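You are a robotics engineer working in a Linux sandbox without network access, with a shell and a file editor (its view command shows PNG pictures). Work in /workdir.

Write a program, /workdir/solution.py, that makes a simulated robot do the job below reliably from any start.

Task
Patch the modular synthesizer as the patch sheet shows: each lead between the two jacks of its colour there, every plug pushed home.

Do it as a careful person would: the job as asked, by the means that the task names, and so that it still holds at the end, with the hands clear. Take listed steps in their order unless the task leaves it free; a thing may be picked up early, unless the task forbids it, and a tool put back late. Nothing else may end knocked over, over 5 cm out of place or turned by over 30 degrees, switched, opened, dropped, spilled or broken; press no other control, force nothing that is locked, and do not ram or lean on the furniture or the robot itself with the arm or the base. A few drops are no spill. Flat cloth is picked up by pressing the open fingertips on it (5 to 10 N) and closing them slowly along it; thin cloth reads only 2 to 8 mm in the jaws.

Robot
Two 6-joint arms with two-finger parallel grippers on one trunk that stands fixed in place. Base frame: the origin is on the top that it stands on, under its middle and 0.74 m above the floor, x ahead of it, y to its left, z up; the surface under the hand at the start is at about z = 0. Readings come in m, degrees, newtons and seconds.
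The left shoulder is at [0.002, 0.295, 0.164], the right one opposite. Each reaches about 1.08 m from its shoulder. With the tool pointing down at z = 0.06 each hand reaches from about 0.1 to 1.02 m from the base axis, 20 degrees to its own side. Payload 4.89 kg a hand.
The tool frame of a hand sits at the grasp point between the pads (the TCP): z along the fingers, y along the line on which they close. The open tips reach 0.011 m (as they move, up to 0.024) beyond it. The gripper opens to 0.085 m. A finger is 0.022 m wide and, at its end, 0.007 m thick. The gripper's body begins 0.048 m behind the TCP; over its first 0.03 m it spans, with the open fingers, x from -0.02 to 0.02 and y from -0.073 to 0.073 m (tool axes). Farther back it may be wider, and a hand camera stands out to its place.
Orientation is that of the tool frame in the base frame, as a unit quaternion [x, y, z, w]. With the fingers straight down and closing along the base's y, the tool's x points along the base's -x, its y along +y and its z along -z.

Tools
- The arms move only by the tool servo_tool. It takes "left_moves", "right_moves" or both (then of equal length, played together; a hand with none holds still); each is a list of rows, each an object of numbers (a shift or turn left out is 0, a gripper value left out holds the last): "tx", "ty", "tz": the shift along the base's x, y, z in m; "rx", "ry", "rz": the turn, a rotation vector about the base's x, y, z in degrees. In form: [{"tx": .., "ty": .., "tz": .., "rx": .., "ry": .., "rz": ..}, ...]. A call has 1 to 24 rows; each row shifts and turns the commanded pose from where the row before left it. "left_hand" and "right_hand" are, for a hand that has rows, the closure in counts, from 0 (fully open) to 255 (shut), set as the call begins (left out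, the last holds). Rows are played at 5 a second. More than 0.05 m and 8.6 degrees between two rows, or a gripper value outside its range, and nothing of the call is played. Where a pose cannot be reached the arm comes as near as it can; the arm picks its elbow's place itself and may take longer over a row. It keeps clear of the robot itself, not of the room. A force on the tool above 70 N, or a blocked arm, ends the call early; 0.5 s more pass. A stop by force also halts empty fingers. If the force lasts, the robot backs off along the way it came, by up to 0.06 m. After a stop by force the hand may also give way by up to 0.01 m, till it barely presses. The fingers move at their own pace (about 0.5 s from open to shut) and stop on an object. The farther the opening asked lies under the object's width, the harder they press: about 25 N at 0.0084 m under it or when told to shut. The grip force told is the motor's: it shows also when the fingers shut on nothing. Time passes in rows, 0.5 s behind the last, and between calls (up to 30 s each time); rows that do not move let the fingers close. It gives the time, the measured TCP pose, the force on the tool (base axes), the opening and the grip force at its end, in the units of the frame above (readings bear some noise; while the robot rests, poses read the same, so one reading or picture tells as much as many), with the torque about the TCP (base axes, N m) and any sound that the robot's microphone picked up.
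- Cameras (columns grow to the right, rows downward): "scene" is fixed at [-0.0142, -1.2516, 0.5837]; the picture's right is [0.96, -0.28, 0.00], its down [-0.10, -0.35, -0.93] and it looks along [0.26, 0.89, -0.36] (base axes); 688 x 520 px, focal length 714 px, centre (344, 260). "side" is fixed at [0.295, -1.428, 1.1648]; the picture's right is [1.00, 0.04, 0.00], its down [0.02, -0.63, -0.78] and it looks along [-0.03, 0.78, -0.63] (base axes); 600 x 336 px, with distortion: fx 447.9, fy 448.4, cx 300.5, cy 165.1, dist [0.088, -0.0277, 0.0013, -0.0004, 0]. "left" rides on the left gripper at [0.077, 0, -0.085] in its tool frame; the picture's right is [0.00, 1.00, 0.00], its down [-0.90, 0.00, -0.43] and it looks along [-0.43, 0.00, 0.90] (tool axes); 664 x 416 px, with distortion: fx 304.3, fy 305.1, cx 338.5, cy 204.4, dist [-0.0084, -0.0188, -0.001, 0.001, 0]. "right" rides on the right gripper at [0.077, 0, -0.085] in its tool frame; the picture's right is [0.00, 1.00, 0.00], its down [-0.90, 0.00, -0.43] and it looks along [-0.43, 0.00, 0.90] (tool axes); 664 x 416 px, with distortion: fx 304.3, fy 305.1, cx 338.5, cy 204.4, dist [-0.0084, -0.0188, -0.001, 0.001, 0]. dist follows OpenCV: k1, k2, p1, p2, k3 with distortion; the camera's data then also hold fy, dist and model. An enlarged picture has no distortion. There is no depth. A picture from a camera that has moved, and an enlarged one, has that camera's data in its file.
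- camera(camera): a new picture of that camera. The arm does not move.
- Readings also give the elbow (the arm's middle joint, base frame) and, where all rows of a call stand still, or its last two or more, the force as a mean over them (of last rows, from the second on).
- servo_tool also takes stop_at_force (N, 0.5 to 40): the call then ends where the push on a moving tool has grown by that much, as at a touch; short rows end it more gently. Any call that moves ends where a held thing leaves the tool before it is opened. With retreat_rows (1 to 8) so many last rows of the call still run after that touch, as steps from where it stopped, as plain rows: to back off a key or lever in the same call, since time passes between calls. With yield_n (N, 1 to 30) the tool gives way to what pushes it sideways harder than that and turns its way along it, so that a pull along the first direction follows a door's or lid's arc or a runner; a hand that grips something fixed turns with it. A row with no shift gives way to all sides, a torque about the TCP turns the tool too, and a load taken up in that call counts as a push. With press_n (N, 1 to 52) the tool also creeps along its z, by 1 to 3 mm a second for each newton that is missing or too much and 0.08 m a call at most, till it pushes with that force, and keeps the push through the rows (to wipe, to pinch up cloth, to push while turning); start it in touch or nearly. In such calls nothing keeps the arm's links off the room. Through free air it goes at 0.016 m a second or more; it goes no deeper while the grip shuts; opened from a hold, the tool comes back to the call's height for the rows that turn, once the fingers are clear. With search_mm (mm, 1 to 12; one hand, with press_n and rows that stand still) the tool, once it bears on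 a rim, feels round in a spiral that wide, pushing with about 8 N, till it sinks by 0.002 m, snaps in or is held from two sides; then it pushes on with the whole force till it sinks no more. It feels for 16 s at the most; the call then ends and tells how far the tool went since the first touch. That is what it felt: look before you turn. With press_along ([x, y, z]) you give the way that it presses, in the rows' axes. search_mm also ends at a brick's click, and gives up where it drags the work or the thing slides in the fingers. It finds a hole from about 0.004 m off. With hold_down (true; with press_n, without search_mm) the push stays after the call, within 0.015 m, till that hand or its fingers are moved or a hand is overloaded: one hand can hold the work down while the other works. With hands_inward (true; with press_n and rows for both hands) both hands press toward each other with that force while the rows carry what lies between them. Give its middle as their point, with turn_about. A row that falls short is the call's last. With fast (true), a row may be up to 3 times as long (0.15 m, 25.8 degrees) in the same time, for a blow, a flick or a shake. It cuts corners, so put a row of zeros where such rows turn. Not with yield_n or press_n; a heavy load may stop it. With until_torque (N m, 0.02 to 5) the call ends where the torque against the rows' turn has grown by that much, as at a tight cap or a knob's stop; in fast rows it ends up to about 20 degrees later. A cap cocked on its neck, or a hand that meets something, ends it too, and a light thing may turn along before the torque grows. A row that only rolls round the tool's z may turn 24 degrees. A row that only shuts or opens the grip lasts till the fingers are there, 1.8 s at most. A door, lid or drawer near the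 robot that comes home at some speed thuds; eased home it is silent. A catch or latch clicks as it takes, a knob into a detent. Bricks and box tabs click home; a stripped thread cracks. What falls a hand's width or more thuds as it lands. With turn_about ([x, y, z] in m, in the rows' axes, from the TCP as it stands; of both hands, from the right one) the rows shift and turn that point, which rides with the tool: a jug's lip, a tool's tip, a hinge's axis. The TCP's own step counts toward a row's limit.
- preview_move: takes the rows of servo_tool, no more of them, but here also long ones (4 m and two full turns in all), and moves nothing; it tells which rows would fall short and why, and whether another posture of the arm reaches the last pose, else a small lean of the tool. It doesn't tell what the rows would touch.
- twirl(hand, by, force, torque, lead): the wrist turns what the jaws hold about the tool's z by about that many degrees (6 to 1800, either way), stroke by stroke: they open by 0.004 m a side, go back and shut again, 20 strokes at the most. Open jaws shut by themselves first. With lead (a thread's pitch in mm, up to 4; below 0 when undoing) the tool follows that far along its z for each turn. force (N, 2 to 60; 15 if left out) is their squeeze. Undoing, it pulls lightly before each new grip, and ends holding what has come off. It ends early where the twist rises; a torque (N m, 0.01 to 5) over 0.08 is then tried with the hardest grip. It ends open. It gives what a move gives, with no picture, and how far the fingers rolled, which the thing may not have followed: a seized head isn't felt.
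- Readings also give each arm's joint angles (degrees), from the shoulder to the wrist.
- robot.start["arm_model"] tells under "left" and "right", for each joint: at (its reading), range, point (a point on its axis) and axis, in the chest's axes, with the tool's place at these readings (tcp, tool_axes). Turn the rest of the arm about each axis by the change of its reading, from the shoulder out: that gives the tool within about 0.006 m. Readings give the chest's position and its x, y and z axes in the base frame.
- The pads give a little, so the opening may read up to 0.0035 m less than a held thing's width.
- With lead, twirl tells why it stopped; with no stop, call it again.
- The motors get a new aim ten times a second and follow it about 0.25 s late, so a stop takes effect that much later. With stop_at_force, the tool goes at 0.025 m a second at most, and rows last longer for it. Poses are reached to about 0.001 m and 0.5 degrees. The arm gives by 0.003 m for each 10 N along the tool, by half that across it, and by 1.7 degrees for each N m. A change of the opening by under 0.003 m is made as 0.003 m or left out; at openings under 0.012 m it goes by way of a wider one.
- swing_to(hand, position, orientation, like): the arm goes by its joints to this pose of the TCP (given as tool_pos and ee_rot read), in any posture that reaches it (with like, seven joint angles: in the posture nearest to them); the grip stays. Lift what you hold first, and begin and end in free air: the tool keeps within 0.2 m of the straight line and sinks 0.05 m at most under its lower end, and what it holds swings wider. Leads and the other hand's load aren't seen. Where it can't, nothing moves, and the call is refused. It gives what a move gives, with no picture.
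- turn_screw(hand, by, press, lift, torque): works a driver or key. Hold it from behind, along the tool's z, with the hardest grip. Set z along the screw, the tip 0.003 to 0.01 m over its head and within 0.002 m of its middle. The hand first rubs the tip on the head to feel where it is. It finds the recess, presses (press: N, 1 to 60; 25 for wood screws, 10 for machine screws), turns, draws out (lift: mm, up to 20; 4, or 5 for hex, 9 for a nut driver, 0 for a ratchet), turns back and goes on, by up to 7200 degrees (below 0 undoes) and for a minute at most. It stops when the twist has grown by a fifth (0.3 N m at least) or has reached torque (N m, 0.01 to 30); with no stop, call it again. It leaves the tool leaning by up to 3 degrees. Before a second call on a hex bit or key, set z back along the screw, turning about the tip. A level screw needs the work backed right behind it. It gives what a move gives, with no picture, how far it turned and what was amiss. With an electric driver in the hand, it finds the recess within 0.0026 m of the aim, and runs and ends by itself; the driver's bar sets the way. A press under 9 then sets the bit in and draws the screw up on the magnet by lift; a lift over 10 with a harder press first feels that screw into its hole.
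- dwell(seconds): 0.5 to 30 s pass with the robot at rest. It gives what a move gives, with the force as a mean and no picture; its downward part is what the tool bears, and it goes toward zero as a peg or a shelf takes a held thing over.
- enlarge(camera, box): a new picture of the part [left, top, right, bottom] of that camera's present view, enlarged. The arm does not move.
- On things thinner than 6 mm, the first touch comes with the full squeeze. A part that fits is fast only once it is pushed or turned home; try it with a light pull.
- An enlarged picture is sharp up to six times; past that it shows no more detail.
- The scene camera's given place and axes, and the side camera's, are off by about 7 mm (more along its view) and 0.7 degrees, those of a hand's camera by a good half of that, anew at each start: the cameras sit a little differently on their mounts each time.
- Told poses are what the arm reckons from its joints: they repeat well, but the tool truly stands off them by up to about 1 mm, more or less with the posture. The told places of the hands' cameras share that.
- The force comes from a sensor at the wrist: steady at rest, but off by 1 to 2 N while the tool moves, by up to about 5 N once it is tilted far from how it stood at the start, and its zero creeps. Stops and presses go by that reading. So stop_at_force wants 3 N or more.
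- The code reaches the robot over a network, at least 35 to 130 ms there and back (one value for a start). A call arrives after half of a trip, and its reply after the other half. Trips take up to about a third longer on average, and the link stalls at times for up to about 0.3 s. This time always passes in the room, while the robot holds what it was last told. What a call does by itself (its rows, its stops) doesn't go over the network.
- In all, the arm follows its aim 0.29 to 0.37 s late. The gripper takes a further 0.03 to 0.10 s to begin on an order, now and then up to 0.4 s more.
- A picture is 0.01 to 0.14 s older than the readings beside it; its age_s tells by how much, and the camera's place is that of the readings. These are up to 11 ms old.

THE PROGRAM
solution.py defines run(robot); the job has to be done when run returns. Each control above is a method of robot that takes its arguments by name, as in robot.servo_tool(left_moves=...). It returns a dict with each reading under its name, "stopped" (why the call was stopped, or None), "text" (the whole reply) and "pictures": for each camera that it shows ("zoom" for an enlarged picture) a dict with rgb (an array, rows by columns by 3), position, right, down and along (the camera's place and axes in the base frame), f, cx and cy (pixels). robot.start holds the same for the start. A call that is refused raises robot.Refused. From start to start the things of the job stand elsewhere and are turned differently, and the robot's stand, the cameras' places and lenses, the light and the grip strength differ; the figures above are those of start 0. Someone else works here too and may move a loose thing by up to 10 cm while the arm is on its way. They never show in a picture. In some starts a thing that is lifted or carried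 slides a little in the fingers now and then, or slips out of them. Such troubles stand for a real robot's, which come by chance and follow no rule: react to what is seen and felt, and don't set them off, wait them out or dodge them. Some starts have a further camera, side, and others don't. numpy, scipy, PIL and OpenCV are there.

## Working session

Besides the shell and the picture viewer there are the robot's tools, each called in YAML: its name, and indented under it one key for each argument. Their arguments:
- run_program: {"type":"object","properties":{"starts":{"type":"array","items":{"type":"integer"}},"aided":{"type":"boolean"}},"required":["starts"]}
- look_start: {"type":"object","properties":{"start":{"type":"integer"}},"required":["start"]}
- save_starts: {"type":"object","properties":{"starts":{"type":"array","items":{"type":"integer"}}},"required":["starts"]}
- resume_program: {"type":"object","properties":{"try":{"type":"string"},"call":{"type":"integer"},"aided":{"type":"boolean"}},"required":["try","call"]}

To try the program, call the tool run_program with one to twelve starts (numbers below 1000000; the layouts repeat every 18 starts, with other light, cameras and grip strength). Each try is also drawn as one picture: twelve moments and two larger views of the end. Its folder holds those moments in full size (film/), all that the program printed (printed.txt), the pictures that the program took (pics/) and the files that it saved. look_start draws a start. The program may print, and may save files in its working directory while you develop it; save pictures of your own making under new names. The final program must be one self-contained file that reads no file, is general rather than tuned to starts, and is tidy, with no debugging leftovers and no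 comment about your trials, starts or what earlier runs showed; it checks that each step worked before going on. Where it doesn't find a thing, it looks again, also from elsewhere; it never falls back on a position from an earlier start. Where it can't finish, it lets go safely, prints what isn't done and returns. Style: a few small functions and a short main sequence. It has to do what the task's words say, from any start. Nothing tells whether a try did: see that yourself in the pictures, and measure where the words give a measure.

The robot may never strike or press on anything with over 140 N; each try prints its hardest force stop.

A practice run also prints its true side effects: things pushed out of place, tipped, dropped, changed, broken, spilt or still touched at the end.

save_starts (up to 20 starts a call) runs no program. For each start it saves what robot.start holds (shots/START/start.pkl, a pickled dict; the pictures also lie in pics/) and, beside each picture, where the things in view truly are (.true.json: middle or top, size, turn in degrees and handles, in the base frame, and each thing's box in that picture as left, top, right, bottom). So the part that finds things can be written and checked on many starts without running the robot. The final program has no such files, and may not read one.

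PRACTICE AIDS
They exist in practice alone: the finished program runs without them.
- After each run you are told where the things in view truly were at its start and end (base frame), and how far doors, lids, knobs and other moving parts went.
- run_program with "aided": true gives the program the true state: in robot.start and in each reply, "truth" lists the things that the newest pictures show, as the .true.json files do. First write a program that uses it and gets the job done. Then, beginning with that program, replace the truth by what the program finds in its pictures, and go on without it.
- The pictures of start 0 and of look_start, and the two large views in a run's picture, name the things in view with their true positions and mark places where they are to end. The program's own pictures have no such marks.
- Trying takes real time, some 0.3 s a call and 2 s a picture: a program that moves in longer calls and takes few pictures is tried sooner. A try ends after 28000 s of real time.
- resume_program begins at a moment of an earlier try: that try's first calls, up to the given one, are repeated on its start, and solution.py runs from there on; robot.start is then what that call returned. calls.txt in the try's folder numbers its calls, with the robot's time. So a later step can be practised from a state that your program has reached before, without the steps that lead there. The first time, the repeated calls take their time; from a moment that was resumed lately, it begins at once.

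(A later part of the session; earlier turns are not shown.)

run_program:
  starts: [141,142,143,144,145,146,147,148,149,150,151,152]

```text
start 141: the program ran to its end; ended at 1288 s after 610 calls; force stops 0; side effects: none; picture: runs/039_start141/film.png
truly, at the start (base frame, m): red patch lead middle [0.166, 0.246, 0.003]; red plug middle [0.177, 0.15, 0.006], turned 159.0 degrees; red plug middle [0.215, 0.162, 0.006], turned 165.0 degrees; yellow patch lead middle [0.192, -0.25, 0.003]; yellow plug middle [0.171, -0.156, 0.006], turned 144.0 degrees; yellow plug middle [0.211, -0.156, 0.006], turned 18.0 degrees; blue patch lead middle [0.456, -0.329, 0.003]; blue plug middle [0.484, -0.236, 0.006], turned 52.0 degrees; blue plug middle [0.519, -0.255, 0.006], turned 122.0 degrees; green patch lead middle [0.348, -0.365, 0.004]; green plug middle [0.301, -0.28, 0.006], turned 22.0 degrees; green plug middle [0.34, -0.268, 0.006], turned -37.0 degrees; orange patch lead middle [0.315, 0.351, 0.003]; orange plug middle [0.283, 0.26, 0.006], turned 124.0 degrees; orange plug middle [0.323, 0.255, 0.006], turned 13.0 degrees; purple patch lead middle [0.339, -0.277, 0.003]
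truly, at the end (base frame, m): red patch lead middle [0.386, 0.136, 0.114]; red plug middle [0.326, 0.137, 0.059], turned -134.0 degrees; red plug middle [0.363, 0.076, 0.059], turned 162.0 degrees; yellow patch lead middle [0.385, 0.048, 0.108]; yellow plug middle [0.363, -0.046, 0.059], turned 53.0 degrees; yellow plug middle [0.326, 0.107, 0.059], turned 86.0 degrees; blue patch lead middle [0.389, 0.072, 0.108]; blue plug middle [0.363, 0.015, 0.059], turned 49.0 degrees; blue plug middle [0.326, 0.076, 0.059], turned 85.0 degrees; green patch lead middle [0.39, -0.027, 0.107]; green plug middle [0.363, -0.107, 0.059], turned 42.0 degrees; green plug middle [0.326, 0.015, 0.059], turned 92.0 degrees; orange patch lead middle [0.386, -0.07, 0.124]; orange plug middle [0.326, -0.046, 0.059], turned -149.0 degrees; orange plug middle [0.363, -0.137, 0.059], turned 161.0 degrees; purple patch lead middle [0.394, -0.042, 0.104]
All leads are patched.

start 142: the program ran to its end; ended at 1296 s after 627 calls; force stops 0; side effects: none; picture: runs/039_start142/film.png
truly, at the start (base frame, m): red patch lead middle [0.279, 0.33, 0.003]; red plug middle [0.265, 0.234, 0.006], turned 144.0 degrees; red plug middle [0.305, 0.236, 0.006], turned 150.0 degrees; yellow patch lead middle [0.205, -0.247, 0.003]; yellow plug middle [0.226, -0.153, 0.006], turned 119.0 degrees; yellow plug middle [0.263, -0.17, 0.006], turned -7.0 degrees; blue patch lead middle [0.467, -0.315, 0.003]; blue plug middle [0.487, -0.22, 0.006], turned 57.0 degrees; blue plug middle [0.524, -0.236, 0.006], turned 127.0 degrees; green patch lead middle [0.288, -0.354, 0.003]; green plug middle [0.294, -0.257, 0.006], turned 21.0 degrees; green plug middle [0.333, -0.268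, 0.006], turned 127.0 degrees; orange patch lead middle [0.37, 0.299, 0.003]; orange plug middle [0.396, 0.206, 0.006], turned 160.0 degrees; orange plug middle [0.432, 0.225, 0.006], turned 48.0 degrees; purple patch lead middle [0.373, -0.334, 0.003]
truly, at the end (base frame, m): red patch lead middle [0.389, 0.135, 0.108]; red plug middle [0.326, 0.137, 0.059], turned -150.0 degrees; red plug middle [0.363, 0.076, 0.059], turned 161.0 degrees; yellow patch lead middle [0.386, 0.047, 0.107]; yellow plug middle [0.363, -0.046, 0.059], turned 52.0 degrees; yellow plug middle [0.326, 0.107, 0.059], turned 86.0 degrees; blue patch lead middle [0.39, 0.072, 0.105]; blue plug middle [0.363, 0.015, 0.059], turned 50.0 degrees; blue plug middle [0.326, 0.076, 0.059], turned 75.0 degrees; green patch lead middle [0.39, -0.025, 0.106]; green plug middle [0.363, -0.106, 0.059], turned 51.0 degrees; green plug middle [0.326, 0.015, 0.059], turned 83.0 degrees; orange patch lead middle [0.385, -0.069, 0.125]; orange plug middle [0.326, -0.046, 0.059], turned -154.0 degrees; orange plug middle [0.363, -0.137, 0.059], turned 174.0 degrees; purple patch lead middle [0.395, -0.044, 0.103]
All leads are patched.

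start 143: the program ran to its end; ended at 1300 s after 608 calls; force stops 0; side effects: none; picture: runs/039_start143/film.png
truly, at the start (base frame, m): red patch lead middle [0.272, 0.194, 0.003]; red plug middle [0.208, 0.121, 0.006], turned 112.0 degrees; red plug middle [0.243, 0.102, 0.006], turned 118.0 degrees; yellow patch lead middle [0.252, -0.296, 0.003]; yellow plug middle [0.195, -0.218, 0.006], turned 167.0 degrees; yellow plug middle [0.232, -0.202, 0.006], turned 42.0 degrees; blue patch lead middle [0.498, -0.39, 0.003]; blue plug middle [0.458, -0.302, 0.006], turned 93.0 degrees; blue plug middle [0.497, -0.293, 0.006], turned 163.0 degrees; green patch lead middle [0.327, -0.354, 0.003]; green plug middle [0.303, -0.26, 0.006], turned 33.0 degrees; green plug middle [0.343, -0.258, 0.006], turned 154.0 degrees; orange patch lead middle [0.453, 0.286, 0.003]; orange plug middle [0.389, 0.213, 0.006], turned 102.0 degrees; orange plug middle [0.423, 0.194, 0.006], turned -9.0 degrees; purple patch lead middle [0.412, -0.411, 0.003]
truly, at the end (base frame, m): red patch lead middle [0.386, 0.087, 0.112]; red plug middle [0.326, 0.087, 0.059], turned -129.0 degrees; red plug middle [0.363, 0.026, 0.059], turned 159.0 degrees; yellow patch lead middle [0.331, -0.019, 0.079]; yellow plug middle [0.326, 0.057, 0.059], turned 45.0 degrees; yellow plug middle [0.363, -0.096, 0.059], turned 29.0 degrees; blue patch lead middle [0.391, 0.022, 0.107]; blue plug middle [0.363, -0.035, 0.059], turned 43.0 degrees; blue plug middle [0.326, 0.026, 0.059], turned 88.0 degrees; green patch lead middle [0.39, -0.075, 0.106]; green plug middle [0.363, -0.156, 0.059], turned 51.0 degrees; green plug middle [0.326, -0.035, 0.059], turned 85.0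 degrees; orange patch lead middle [0.384, -0.12, 0.127]; orange plug middle [0.326, -0.096, 0.059], turned -142.0 degrees; orange plug middle [0.363, -0.187, 0.059], turned 160.0 degrees; purple patch lead middle [0.394, -0.091, 0.1]
All leads are patched.

start 144: the program ran to its end; ended at 1326 s after 639 calls; force stops 0; side effects: none; picture: runs/039_start144/film.png
truly, at the start (base frame, m): yellow patch lead middle [0.265, -0.345, 0.003]; yellow plug middle [0.207, -0.272, 0.006], turned -169.0 degrees; yellow plug middle [0.241, -0.25, 0.006], turned 42.0 degrees; blue patch lead middle [0.482, -0.374, 0.003]; blue plug middle [0.496, -0.278, 0.006], turned 60.0 degrees; blue plug middle [0.534, -0.292, 0.006], turned 131.0 degrees; green patch lead middle [0.373, -0.461, 0.003]; green plug middle [0.31, -0.387, 0.006], turned 169.0 degrees; green plug middle [0.345, -0.368, 0.006], turned -172.0 degrees; orange patch lead middle [0.398, 0.259, 0.003]; orange plug middle [0.345, 0.178, 0.006], turned 110.0 degrees; orange plug middle [0.382, 0.164, 0.006], turned -1.0 degrees; purple patch lead middle [0.381, -0.389, 0.007]; purple plug middle [0.353, -0.296, 0.006], turned 175.0 degrees; purple plug middle [0.393, -0.295, 0.006], turned 23.0 degrees; patch sheet middle [0.594, 0.02, 0.133], turned -84.0 degrees
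truly, at the end (base frame, m): red patch lead middle [0.354, -0.012, 0.078]; red plug middle [0.363, -0.024, 0.059], turned -171.0 degrees; red plug middle [0.326, 0.037, 0.059], turned -124.0 degrees; yellow patch lead middle [0.323, -0.072, 0.086]; yellow plug middle [0.326, 0.007, 0.059], turned 15.0 degrees; yellow plug middle [0.363, -0.146, 0.059], turned 30.0 degrees; blue patch lead middle [0.39, -0.027, 0.096]; blue plug middle [0.363, -0.084, 0.059], turned 46.0 degrees; blue plug middle [0.326, -0.024, 0.059], turned 84.0 degrees; green patch lead middle [0.326, -0.152, 0.08]; green plug middle [0.326, -0.085, 0.059], turned 43.0 degrees; green plug middle [0.363, -0.207, 0.059], turned 19.0 degrees; orange patch lead middle [0.381, -0.169, 0.129]; orange plug middle [0.326, -0.146, 0.059], turned -119.0 degrees; orange plug middle [0.363, -0.237, 0.059], turned 160.0 degrees; purple patch lead middle [0.387, -0.129, 0.09]
All leads are patched.

start 145: the program ran to its end; ended at 1357 s after 650 calls; force stops 0; side effects: none; picture: runs/039_start145/film.png
truly, at the start (base frame, m): red patch lead middle [0.236, 0.181, 0.003]; red plug middle [0.211, 0.087, 0.006], turned 138.0 degrees; red plug middle [0.251, 0.085, 0.006], turned 144.0 degrees; yellow patch lead middle [0.287, -0.355, 0.003]; yellow plug middle [0.215, -0.29, 0.006], turned 162.0 degrees; yellow plug middle [0.247, -0.266, 0.006], turned 46.0 degrees; blue patch lead middle [0.475, -0.398, 0.003]; blue plug middle [0.458, -0.303, 0.006], turned 56.0 degrees; blue plug middle [0.498, -0.303, 0.006], turned 151.0 degrees; green patch lead middle [0.245, -0.275, 0.004]; green plug middle [0.202, -0.186, 0.006], turned 115.0 degrees; green plug middle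 [0.242, -0.182, 0.006], turned 175.0 degrees; orange patch lead middle [0.381, 0.248, 0.003]; purple patch lead middle [0.414, -0.392, 0.003]; purple plug middle [0.388, -0.299, 0.006], turned 147.0 degrees; purple plug middle [0.428, -0.297, 0.006], turned 21.0 degrees
truly, at the end (base frame, m): red patch lead middle [0.388, 0.085, 0.109]; red plug middle [0.326, 0.087, 0.059], turned -150.0 degrees; red plug middle [0.363, 0.026, 0.059], turned 162.0 degrees; yellow patch lead middle [0.33, -0.019, 0.079]; yellow plug middle [0.326, 0.057, 0.059], turned 36.0 degrees; yellow plug middle [0.363, -0.096, 0.059], turned 33.0 degrees; blue patch lead middle [0.39, 0.023, 0.105]; blue plug middle [0.363, -0.035, 0.059], turned 42.0 degrees; blue plug middle [0.326, 0.026, 0.059], turned 90.0 degrees; green patch lead middle [0.388, -0.077, 0.114]; green plug middle [0.363, -0.157, 0.059], turned 3.0 degrees; green plug middle [0.326, -0.035, 0.059], turned 149.0 degrees; orange patch lead middle [0.385, -0.12, 0.125]; orange plug middle [0.326, -0.096, 0.059], turned -145.0 degrees; orange plug middle [0.363, -0.187, 0.059], turned 163.0 degrees; purple patch lead middle [0.394, -0.091, 0.1]
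All leads are patched.

start 146: the program ran to its end; ended at 1428 s after 652 calls; force stops 0; side effects: none; picture: runs/039_start146/film.png
truly, at the start (base frame, m): red patch lead middle [0.198, 0.231, 0.003]; red plug middle [0.153, 0.145, 0.006], turned 125.0 degrees; red plug middle [0.191, 0.134, 0.006], turned 131.0 degrees; yellow patch lead middle [0.089, -0.194, 0.003]; yellow plug middle [0.055, -0.104, 0.006], turned 153.0 degrees; yellow plug middle [0.094, -0.098, 0.006], turned 27.0 degrees; blue patch lead middle [0.523, -0.281, 0.003]; blue plug middle [0.483, -0.192, 0.006], turned 93.0 degrees; blue plug middle [0.522, -0.183, 0.006], turned 163.0 degrees; green patch lead middle [0.202, -0.218, 0.003]; green plug middle [0.156, -0.133, 0.006], turned 53.0 degrees; green plug middle [0.195, -0.122, 0.006], turned 159.0 degrees; orange patch lead middle [0.338, 0.361, 0.003]; orange plug middle [0.342, 0.264, 0.006], turned 146.0 degrees; orange plug middle [0.381, 0.273, 0.006], turned 35.0 degrees; purple patch lead middle [0.403, -0.281, 0.003]
truly, at the end (base frame, m): red patch lead middle [0.335, 0.187, 0.114]; red plug middle [0.276, 0.187, 0.059], turned -132.0 degrees; red plug middle [0.313, 0.126, 0.059], turned 163.0 degrees; yellow patch lead middle [0.282, 0.079, 0.075]; yellow plug middle [0.276, 0.157, 0.059], turned 55.0 degrees; yellow plug middle [0.313, 0.004, 0.059], turned 34.0 degrees; blue patch lead middle [0.339, 0.123, 0.109]; blue plug middle [0.313, 0.065, 0.059], turned 46.0 degrees; blue plug middle [0.276, 0.126, 0.059], turned 86.0 degrees; green patch lead middle [0.34, 0.023, 0.106]; green plug middle [0.313, -0.057, 0.059], turned 45.0 degrees; green plug middle [0.276, 0.065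, 0.059], turned 90.0 degrees; orange patch lead middle [0.331, -0.018, 0.129]; orange plug middle [0.276, 0.004, 0.059], turned -150.0 degrees; orange plug middle [0.313, -0.087, 0.059], turned -180.0 degrees; purple patch lead middle [0.344, 0.007, 0.101]
All leads are patched.

start 147: the program ran to its end; ended at 1326 s after 611 calls; force stops 0; side effects: none; picture: runs/039_start147/film.png
truly, at the start (base frame, m): red patch lead middle [0.172, 0.245, 0.003]; red plug middle [0.11, 0.171, 0.006], turned 113.0 degrees; red plug middle [0.145, 0.152, 0.006], turned 119.0 degrees; yellow patch lead middle [0.22, -0.205, 0.003]; yellow plug middle [0.169, -0.124, 0.006], turned 170.0 degrees; yellow plug middle [0.206, -0.108, 0.006], turned 33.0 degrees; blue patch lead middle [0.425, -0.294, 0.003]; blue plug middle [0.435, -0.201, 0.006], turned 125.0 degrees; blue plug middle [0.474, -0.207, 0.006], turned 145.0 degrees; green patch lead middle [0.287, -0.275, 0.003]; green plug middle [0.247, -0.186, 0.006], turned 63.0 degrees; green plug middle [0.286, -0.178, 0.006], turned 165.0 degrees; orange patch lead middle [0.233, 0.334, 0.003]; orange plug middle [0.234, 0.236, 0.006], turned 144.0 degrees; orange plug middle [0.273, 0.245, 0.006], turned 33.0 degrees; purple patch lead middle [0.355, -0.295, 0.003]
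truly, at the end (base frame, m): red patch lead middle [0.336, 0.187, 0.114]; red plug middle [0.276, 0.187, 0.059], turned -132.0 degrees; red plug middle [0.313, 0.126, 0.059], turned 157.0 degrees; yellow patch lead middle [0.336, 0.096, 0.103]; yellow plug middle [0.313, 0.004, 0.059], turned 37.0 degrees; yellow plug middle [0.276, 0.157, 0.059], turned 99.0 degrees; blue patch lead middle [0.339, 0.122, 0.11]; blue plug middle [0.313, 0.065, 0.059], turned 47.0 degrees; blue plug middle [0.276, 0.126, 0.059], turned 84.0 degrees; green patch lead middle [0.34, 0.024, 0.106]; green plug middle [0.313, -0.057, 0.059], turned 44.0 degrees; green plug middle [0.276, 0.065, 0.059], turned 92.0 degrees; orange patch lead middle [0.277, -0.042, 0.08]; orange plug middle [0.313, -0.087, 0.059], turned -131.0 degrees; orange plug middle [0.276, 0.004, 0.059], turned -126.0 degrees; purple patch lead middle [0.345, 0.008, 0.098]
All leads are patched.

start 148: the program ran to its end; ended at 1342 s after 629 calls; force stops 0; side effects: none; picture: runs/039_start148/film.png
truly, at the start (base frame, m): red patch lead middle [0.303, 0.381, 0.003]; red plug middle [0.267, 0.291, 0.006], turned 131.0 degrees; red plug middle [0.306, 0.284, 0.006], turned 137.0 degrees; yellow patch lead middle [0.232, -0.213, 0.003]; yellow plug middle [0.171, -0.139, 0.006], turned 76.0 degrees; yellow plug middle [0.207, -0.12, 0.006], turned 52.0 degrees; blue patch lead middle [0.485, -0.218, 0.003]; blue plug middle [0.46, -0.125, 0.006], turned 84.0 degrees; blue plug middle [0.5, -0.122, 0.006], turned 154.0 degrees; green patch lead middle [0.282, -0.24, 0.004]; green plug middle [0.267, -0.146, 0.006], turned -172.0 degrees; green plug middle [0.304, -0.143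, 0.005], turned 175.0 degrees; orange patch lead middle [0.43, 0.343, 0.003]; orange plug middle [0.432, 0.246, 0.006], turned 145.0 degrees; orange plug middle [0.471, 0.255, 0.006], turned 34.0 degrees; purple patch lead middle [0.345, -0.246, 0.003]
truly, at the end (base frame, m): red patch lead middle [0.354, 0.139, 0.077]; red plug middle [0.363, 0.126, 0.059], turned -148.0 degrees; red plug middle [0.326, 0.187, 0.059], turned -112.0 degrees; yellow patch lead middle [0.386, 0.097, 0.105]; yellow plug middle [0.363, 0.004, 0.059], turned 48.0 degrees; yellow plug middle [0.326, 0.157, 0.059], turned 89.0 degrees; blue patch lead middle [0.389, 0.124, 0.102]; blue plug middle [0.363, 0.065, 0.059], turned 48.0 degrees; blue plug middle [0.326, 0.126, 0.059], turned 83.0 degrees; green patch lead middle [0.39, 0.024, 0.106]; green plug middle [0.363, -0.057, 0.059], turned 45.0 degrees; green plug middle [0.326, 0.065, 0.059], turned 91.0 degrees; orange patch lead middle [0.387, -0.018, 0.119]; orange plug middle [0.326, 0.004, 0.059], turned -158.0 degrees; orange plug middle [0.363, -0.087, 0.059], turned -172.0 degrees; purple patch lead middle [0.394, 0.008, 0.103]
All leads are patched.

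start 149: the program ran to its end; ended at 1525 s after 710 calls; force stops 0; side effects: none; picture: runs/039_start149/film.png
truly, at the start (base frame, m): red patch lead middle [0.224, 0.276, 0.003]; red plug middle [0.182, 0.188, 0.006], turned 127.0 degrees; red plug middle [0.221, 0.179, 0.006], turned 133.0 degrees; yellow patch lead middle [0.212, -0.313, 0.003]; yellow plug middle [0.182, -0.225, 0.006], turned 172.0 degrees; yellow plug middle [0.22, -0.215, 0.006], turned 22.0 degrees; blue patch lead middle [0.462, -0.398, 0.003]; blue plug middle [0.455, -0.302, 0.006], turned 72.0 degrees; blue plug middle [0.495, -0.307, 0.006], turned 143.0 degrees; green patch lead middle [0.256, -0.394, 0.003]; green plug middle [0.242, -0.297, 0.006], turned 83.0 degrees; green plug middle [0.282, -0.3, 0.006], turned 148.0 degrees; orange patch lead middle [0.387, 0.31, 0.003]; orange plug middle [0.361, 0.217, 0.006], turned 128.0 degrees; orange plug middle [0.401, 0.214, 0.006], turned 17.0 degrees; purple patch lead middle [0.328, -0.342, 0.003]
truly, at the end (base frame, m): red patch lead middle [0.314, 0.053, 0.082]; red plug middle [0.313, 0.026, 0.059], turned -156.0 degrees; red plug middle [0.276, 0.087, 0.059], turned -79.0 degrees; yellow patch lead middle [0.339, -0.009, 0.105]; yellow plug middle [0.313, -0.095, 0.059], turned 30.0 degrees; yellow plug middle [0.276, 0.056, 0.059], turned 75.0 degrees; blue patch lead middle [0.34, 0.023, 0.1]; blue plug middle [0.313, -0.035, 0.059], turned 51.0 degrees; blue plug middle [0.276, 0.026, 0.059], turned 81.0 degrees; green patch lead middle [0.339, -0.074, 0.105]; green plug middle [0.313, -0.157, 0.059], turned 64.0 degrees; green plug middle [0.276, -0.035, 0.059], turned 98.0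 degrees; orange patch lead middle [0.337, -0.117, 0.119]; orange plug middle [0.276, -0.096, 0.059], turned -150.0 degrees; orange plug middle [0.313, -0.187, 0.059], turned 176.0 degrees; purple patch lead middle [0.344, -0.09, 0.101]
All leads are patched.

start 150: the program ran to its end; ended at 1335 s after 617 calls; force stops 0; side effects: none; picture: runs/039_start150/film.png
truly, at the start (base frame, m): red patch lead middle [0.161, 0.273, 0.003]; red plug middle [0.127, 0.182, 0.006], turned 132.0 degrees; red plug middle [0.166, 0.176, 0.006], turned 138.0 degrees; yellow patch lead middle [0.171, -0.237, 0.003]; yellow plug middle [0.135, -0.147, 0.006], turned 154.0 degrees; yellow plug middle [0.174, -0.14, 0.006], turned 28.0 degrees; blue patch lead middle [0.606, -0.255, 0.003]; blue plug middle [0.548, -0.178, 0.006], turned 106.0 degrees; blue plug middle [0.584, -0.161, 0.006], turned 176.0 degrees; green patch lead middle [0.313, -0.277, 0.003]; green plug middle [0.307, -0.18, 0.006], turned 22.0 degrees; green plug middle [0.346, -0.185, 0.006], turned 143.0 degrees; orange patch lead middle [0.391, 0.395, 0.003]; orange plug middle [0.416, 0.301, 0.006], turned 159.0 degrees; orange plug middle [0.452, 0.32, 0.006], turned 48.0 degrees; purple patch lead middle [0.374, -0.311, 0.003]
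truly, at the end (base frame, m): red patch lead middle [0.385, 0.187, 0.117]; red plug middle [0.326, 0.187, 0.059], turned -132.0 degrees; red plug middle [0.363, 0.126, 0.059], turned 155.0 degrees; yellow patch lead middle [0.386, 0.097, 0.108]; yellow plug middle [0.363, 0.004, 0.059], turned 47.0 degrees; yellow plug middle [0.326, 0.157, 0.059], turned 86.0 degrees; blue patch lead middle [0.39, 0.123, 0.108]; blue plug middle [0.363, 0.065, 0.059], turned 48.0 degrees; blue plug middle [0.326, 0.126, 0.059], turned 85.0 degrees; green patch lead middle [0.39, 0.024, 0.106]; green plug middle [0.363, -0.057, 0.059], turned 50.0 degrees; green plug middle [0.326, 0.065, 0.059], turned 82.0 degrees; orange patch lead middle [0.388, -0.018, 0.118]; orange plug middle [0.326, 0.004, 0.059], turned -152.0 degrees; orange plug middle [0.363, -0.087, 0.059], turned 172.0 degrees; purple patch lead middle [0.394, 0.007, 0.103]
All leads are patched.

start 151: the program ran to its end; ended at 1357 s after 642 calls; force stops 0; side effects: none; picture: runs/039_start151/film.png
truly, at the start (base frame, m): red patch lead middle [0.12, 0.219, 0.003]; red plug middle [0.152, 0.127, 0.006], turned 172.0 degrees; red plug middle [0.186, 0.147, 0.006], turned 178.0 degrees; yellow patch lead middle [0.206, -0.383, 0.003]; yellow plug middle [0.194, -0.287, 0.006], turned 139.0 degrees; yellow plug middle [0.234, -0.291, 0.006], turned 13.0 degrees; blue patch lead middle [0.489, -0.338, 0.003]; blue plug middle [0.528, -0.249, 0.006], turned -17.0 degrees; blue plug middle [0.56, -0.272, 0.006], turned 125.0 degrees; green patch lead middle [0.307, -0.337, 0.003]; green plug middle [0.276, -0.245, 0.006], turned 44.0 degrees; green plug middle [0.316, -0.241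, 0.006], turned 150.0 degrees; orange patch lead middle [0.41, 0.303, 0.003]; orange plug middle [0.399, 0.207, 0.006], turned 137.0 degrees; orange plug middle [0.438, 0.21, 0.006], turned 26.0 degrees; purple patch lead middle [0.474, -0.349, 0.006]
truly, at the end (base frame, m): red patch lead middle [0.352, 0.038, 0.076]; red plug middle [0.363, 0.027, 0.059], turned -157.0 degrees; red plug middle [0.326, 0.087, 0.059], turned -117.0 degrees; yellow patch lead middle [0.388, -0.004, 0.103]; yellow plug middle [0.363, -0.096, 0.059], turned 50.0 degrees; yellow plug middle [0.326, 0.057, 0.059], turned 95.0 degrees; blue patch lead middle [0.39, 0.023, 0.1]; blue plug middle [0.363, -0.035, 0.059], turned 49.0 degrees; blue plug middle [0.326, 0.026, 0.059], turned 76.0 degrees; green patch lead middle [0.39, -0.075, 0.105]; green plug middle [0.363, -0.156, 0.059], turned 50.0 degrees; green plug middle [0.326, -0.035, 0.059], turned 86.0 degrees; orange patch lead middle [0.382, -0.117, 0.124]; orange plug middle [0.326, -0.096, 0.059], turned -116.0 degrees; orange plug middle [0.363, -0.187, 0.059], turned 173.0 degrees; purple patch lead middle [0.394, -0.09, 0.1]
All leads are patched.

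start 152: the program ran to its end; ended at 1317 s after 628 calls; force stops 0; side effects: none; picture: runs/039_start152/film.png
truly, at the start (base frame, m): red patch lead middle [0.215, 0.165, 0.003]; red plug middle [0.213, 0.067, 0.006], turned 152.0 degrees; red plug middle [0.252, 0.075, 0.006], turned 158.0 degrees; yellow patch lead middle [0.228, -0.375, 0.003]; yellow plug middle [0.193, -0.285, 0.006], turned 121.0 degrees; yellow plug middle [0.232, -0.278, 0.006], turned 63.0 degrees; blue patch lead middle [0.536, -0.437, 0.003]; blue plug middle [0.475, -0.362, 0.006], turned 108.0 degrees; blue plug middle [0.51, -0.343, 0.006], turned 178.0 degrees; green patch lead middle [0.266, -0.457, 0.003]; green plug middle [0.294, -0.364, 0.006], turned -9.0 degrees; green plug middle [0.329, -0.384, 0.006], turned 109.0 degrees; orange patch lead middle [0.381, 0.209, 0.003]; orange plug middle [0.381, 0.112, 0.006], turned 144.0 degrees; orange plug middle [0.421, 0.121, 0.006], turned 33.0 degrees; purple patch lead middle [0.386, -0.433, 0.003]
truly, at the end (base frame, m): red patch lead middle [0.355, -0.012, 0.079]; red plug middle [0.363, -0.024, 0.059], turned -171.0 degrees; red plug middle [0.326, 0.037, 0.059], turned -125.0 degrees; yellow patch lead middle [0.387, -0.053, 0.102]; yellow plug middle [0.363, -0.146, 0.059], turned 52.0 degrees; yellow plug middle [0.326, 0.007, 0.059], turned 95.0 degrees; blue patch lead middle [0.39, -0.027, 0.099]; blue plug middle [0.363, -0.085, 0.059], turned 45.0 degrees; blue plug middle [0.326, -0.024, 0.059], turned 87.0 degrees; green patch lead middle [0.326, -0.152, 0.081]; green plug middle [0.326, -0.085, 0.059], turned 47.0 degrees; green plug middle [0.363, -0.207, 0.059], turned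 10.0 degrees; orange patch lead middle [0.378, -0.168, 0.131]; orange plug middle [0.326, -0.146, 0.059], turned -131.0 degrees; orange plug middle [0.363, -0.237, 0.059], turned -174.0 degrees; purple patch lead middle [0.394, -0.14, 0.1]
All leads are patched.
```

```bash
cd /workdir && python x/final.py '039_*' 2>&1 | cut -c1-200; cat runs/039_*/printed.txt | sort | uniq -c
```

```text
039_start141 | p7: 0.3,-0.3, 0.1,-0.4 | p15: 1.0, 0.8, 1.0, 0.9 | r12: 1.3, 1.4, 1.4, 1.7 | y16: 1.3, 1.1, 0.8, 1.2
039_start142 | p7: 0.4,-0.6,-0.2,-0.5 | p15: 1.1, 0.5, 0.3, 0.4 | r12: 1.3, 1.2, 0.6, 0.9 | y16: 1.4, 0.9, 0.4, 0.6
039_start143 | p7: 0.0,-0.7,-0.1,-0.9 | p15: 0.5, 0.0, 0.6, 1.1 | r12: 0.5, 0.6,  - , 1.8 | y16: 0.4, 0.3, 1.0, 1.2
039_start144 | p7: 0.1, 0.0,-0.2, 0.3 | p15: 0.5,  - ,  - ,  -  | r12: 0.6,-0.3,-0.5,-1.6 | y16: 1.0, 0.7, 0.8, 1.1
039_start145 | p7:-0.5,-0.2,-0.5,-0.8 | p15: 0.0, 0.5, 0.1, 0.3 | r12:-0.1, 0.7, 0.5, 1.0 | y16: 0.1, 0.6, 0.2, 0.6
039_start146 | p7: 0.3,-0.6,-0.3,-0.6 | p15: 0.9, 0.9, 0.5, 0.7 | r12: 0.7, 1.3, 0.8, 1.5 | y16: 1.0, 1.6, 0.5, 1.4
039_start147 | p7:-0.1,-0.2, 0.2,-1.4 | p15: 0.5, 0.3, 0.6, 0.1 | r12: 0.7, 0.6, 1.1, 0.7 | y16: 0.5, 0.6, 0.9, 0.4
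039_start148 | p7:-0.6, 0.1, 0.6,-1.0 | p15: 0.3, 1.3, 0.7,-0.3 | r12: 0.2, 0.8,-0.3,-0.5 | y16: 0.6, 1.8, 0.9, 0.1
039_start149 | p7:-0.2,-0.6, 0.4,-0.8 | p15: 0.3, 0.1, 0.9, 0.5 | r12: 0.3, 0.5, 0.9, 0.7 | y16: 0.5, 0.4, 0.7, 0.6
039_start150 | p7:-0.1,-0.1,-0.9,-0.2 | p15: 0.4, 0.7, 0.6, 1.6 | r12: 0.7, 1.3,  - , 2.4 | y16: 0.8, 1.0, 0.6, 1.9
039_start151 | p7:-0.3,-0.9, 0.6,-0.5 | p15: 0.5, 0.3, 0.7, 0.0 | r12:-0.2,-3.0,  - ,-4.2 | y16: 0.7, 0.7, 1.0, 0.4
039_start152 | p7:-0.1, 0.5, 0.0,-0.5 | p15: 0.5,  - ,  - , 0.2 | r12: 0.3, 0.8, 0.2,-0.9 | y16: 0.7, 1.5, 0.7, 0.1
     12 All leads are patched.
```

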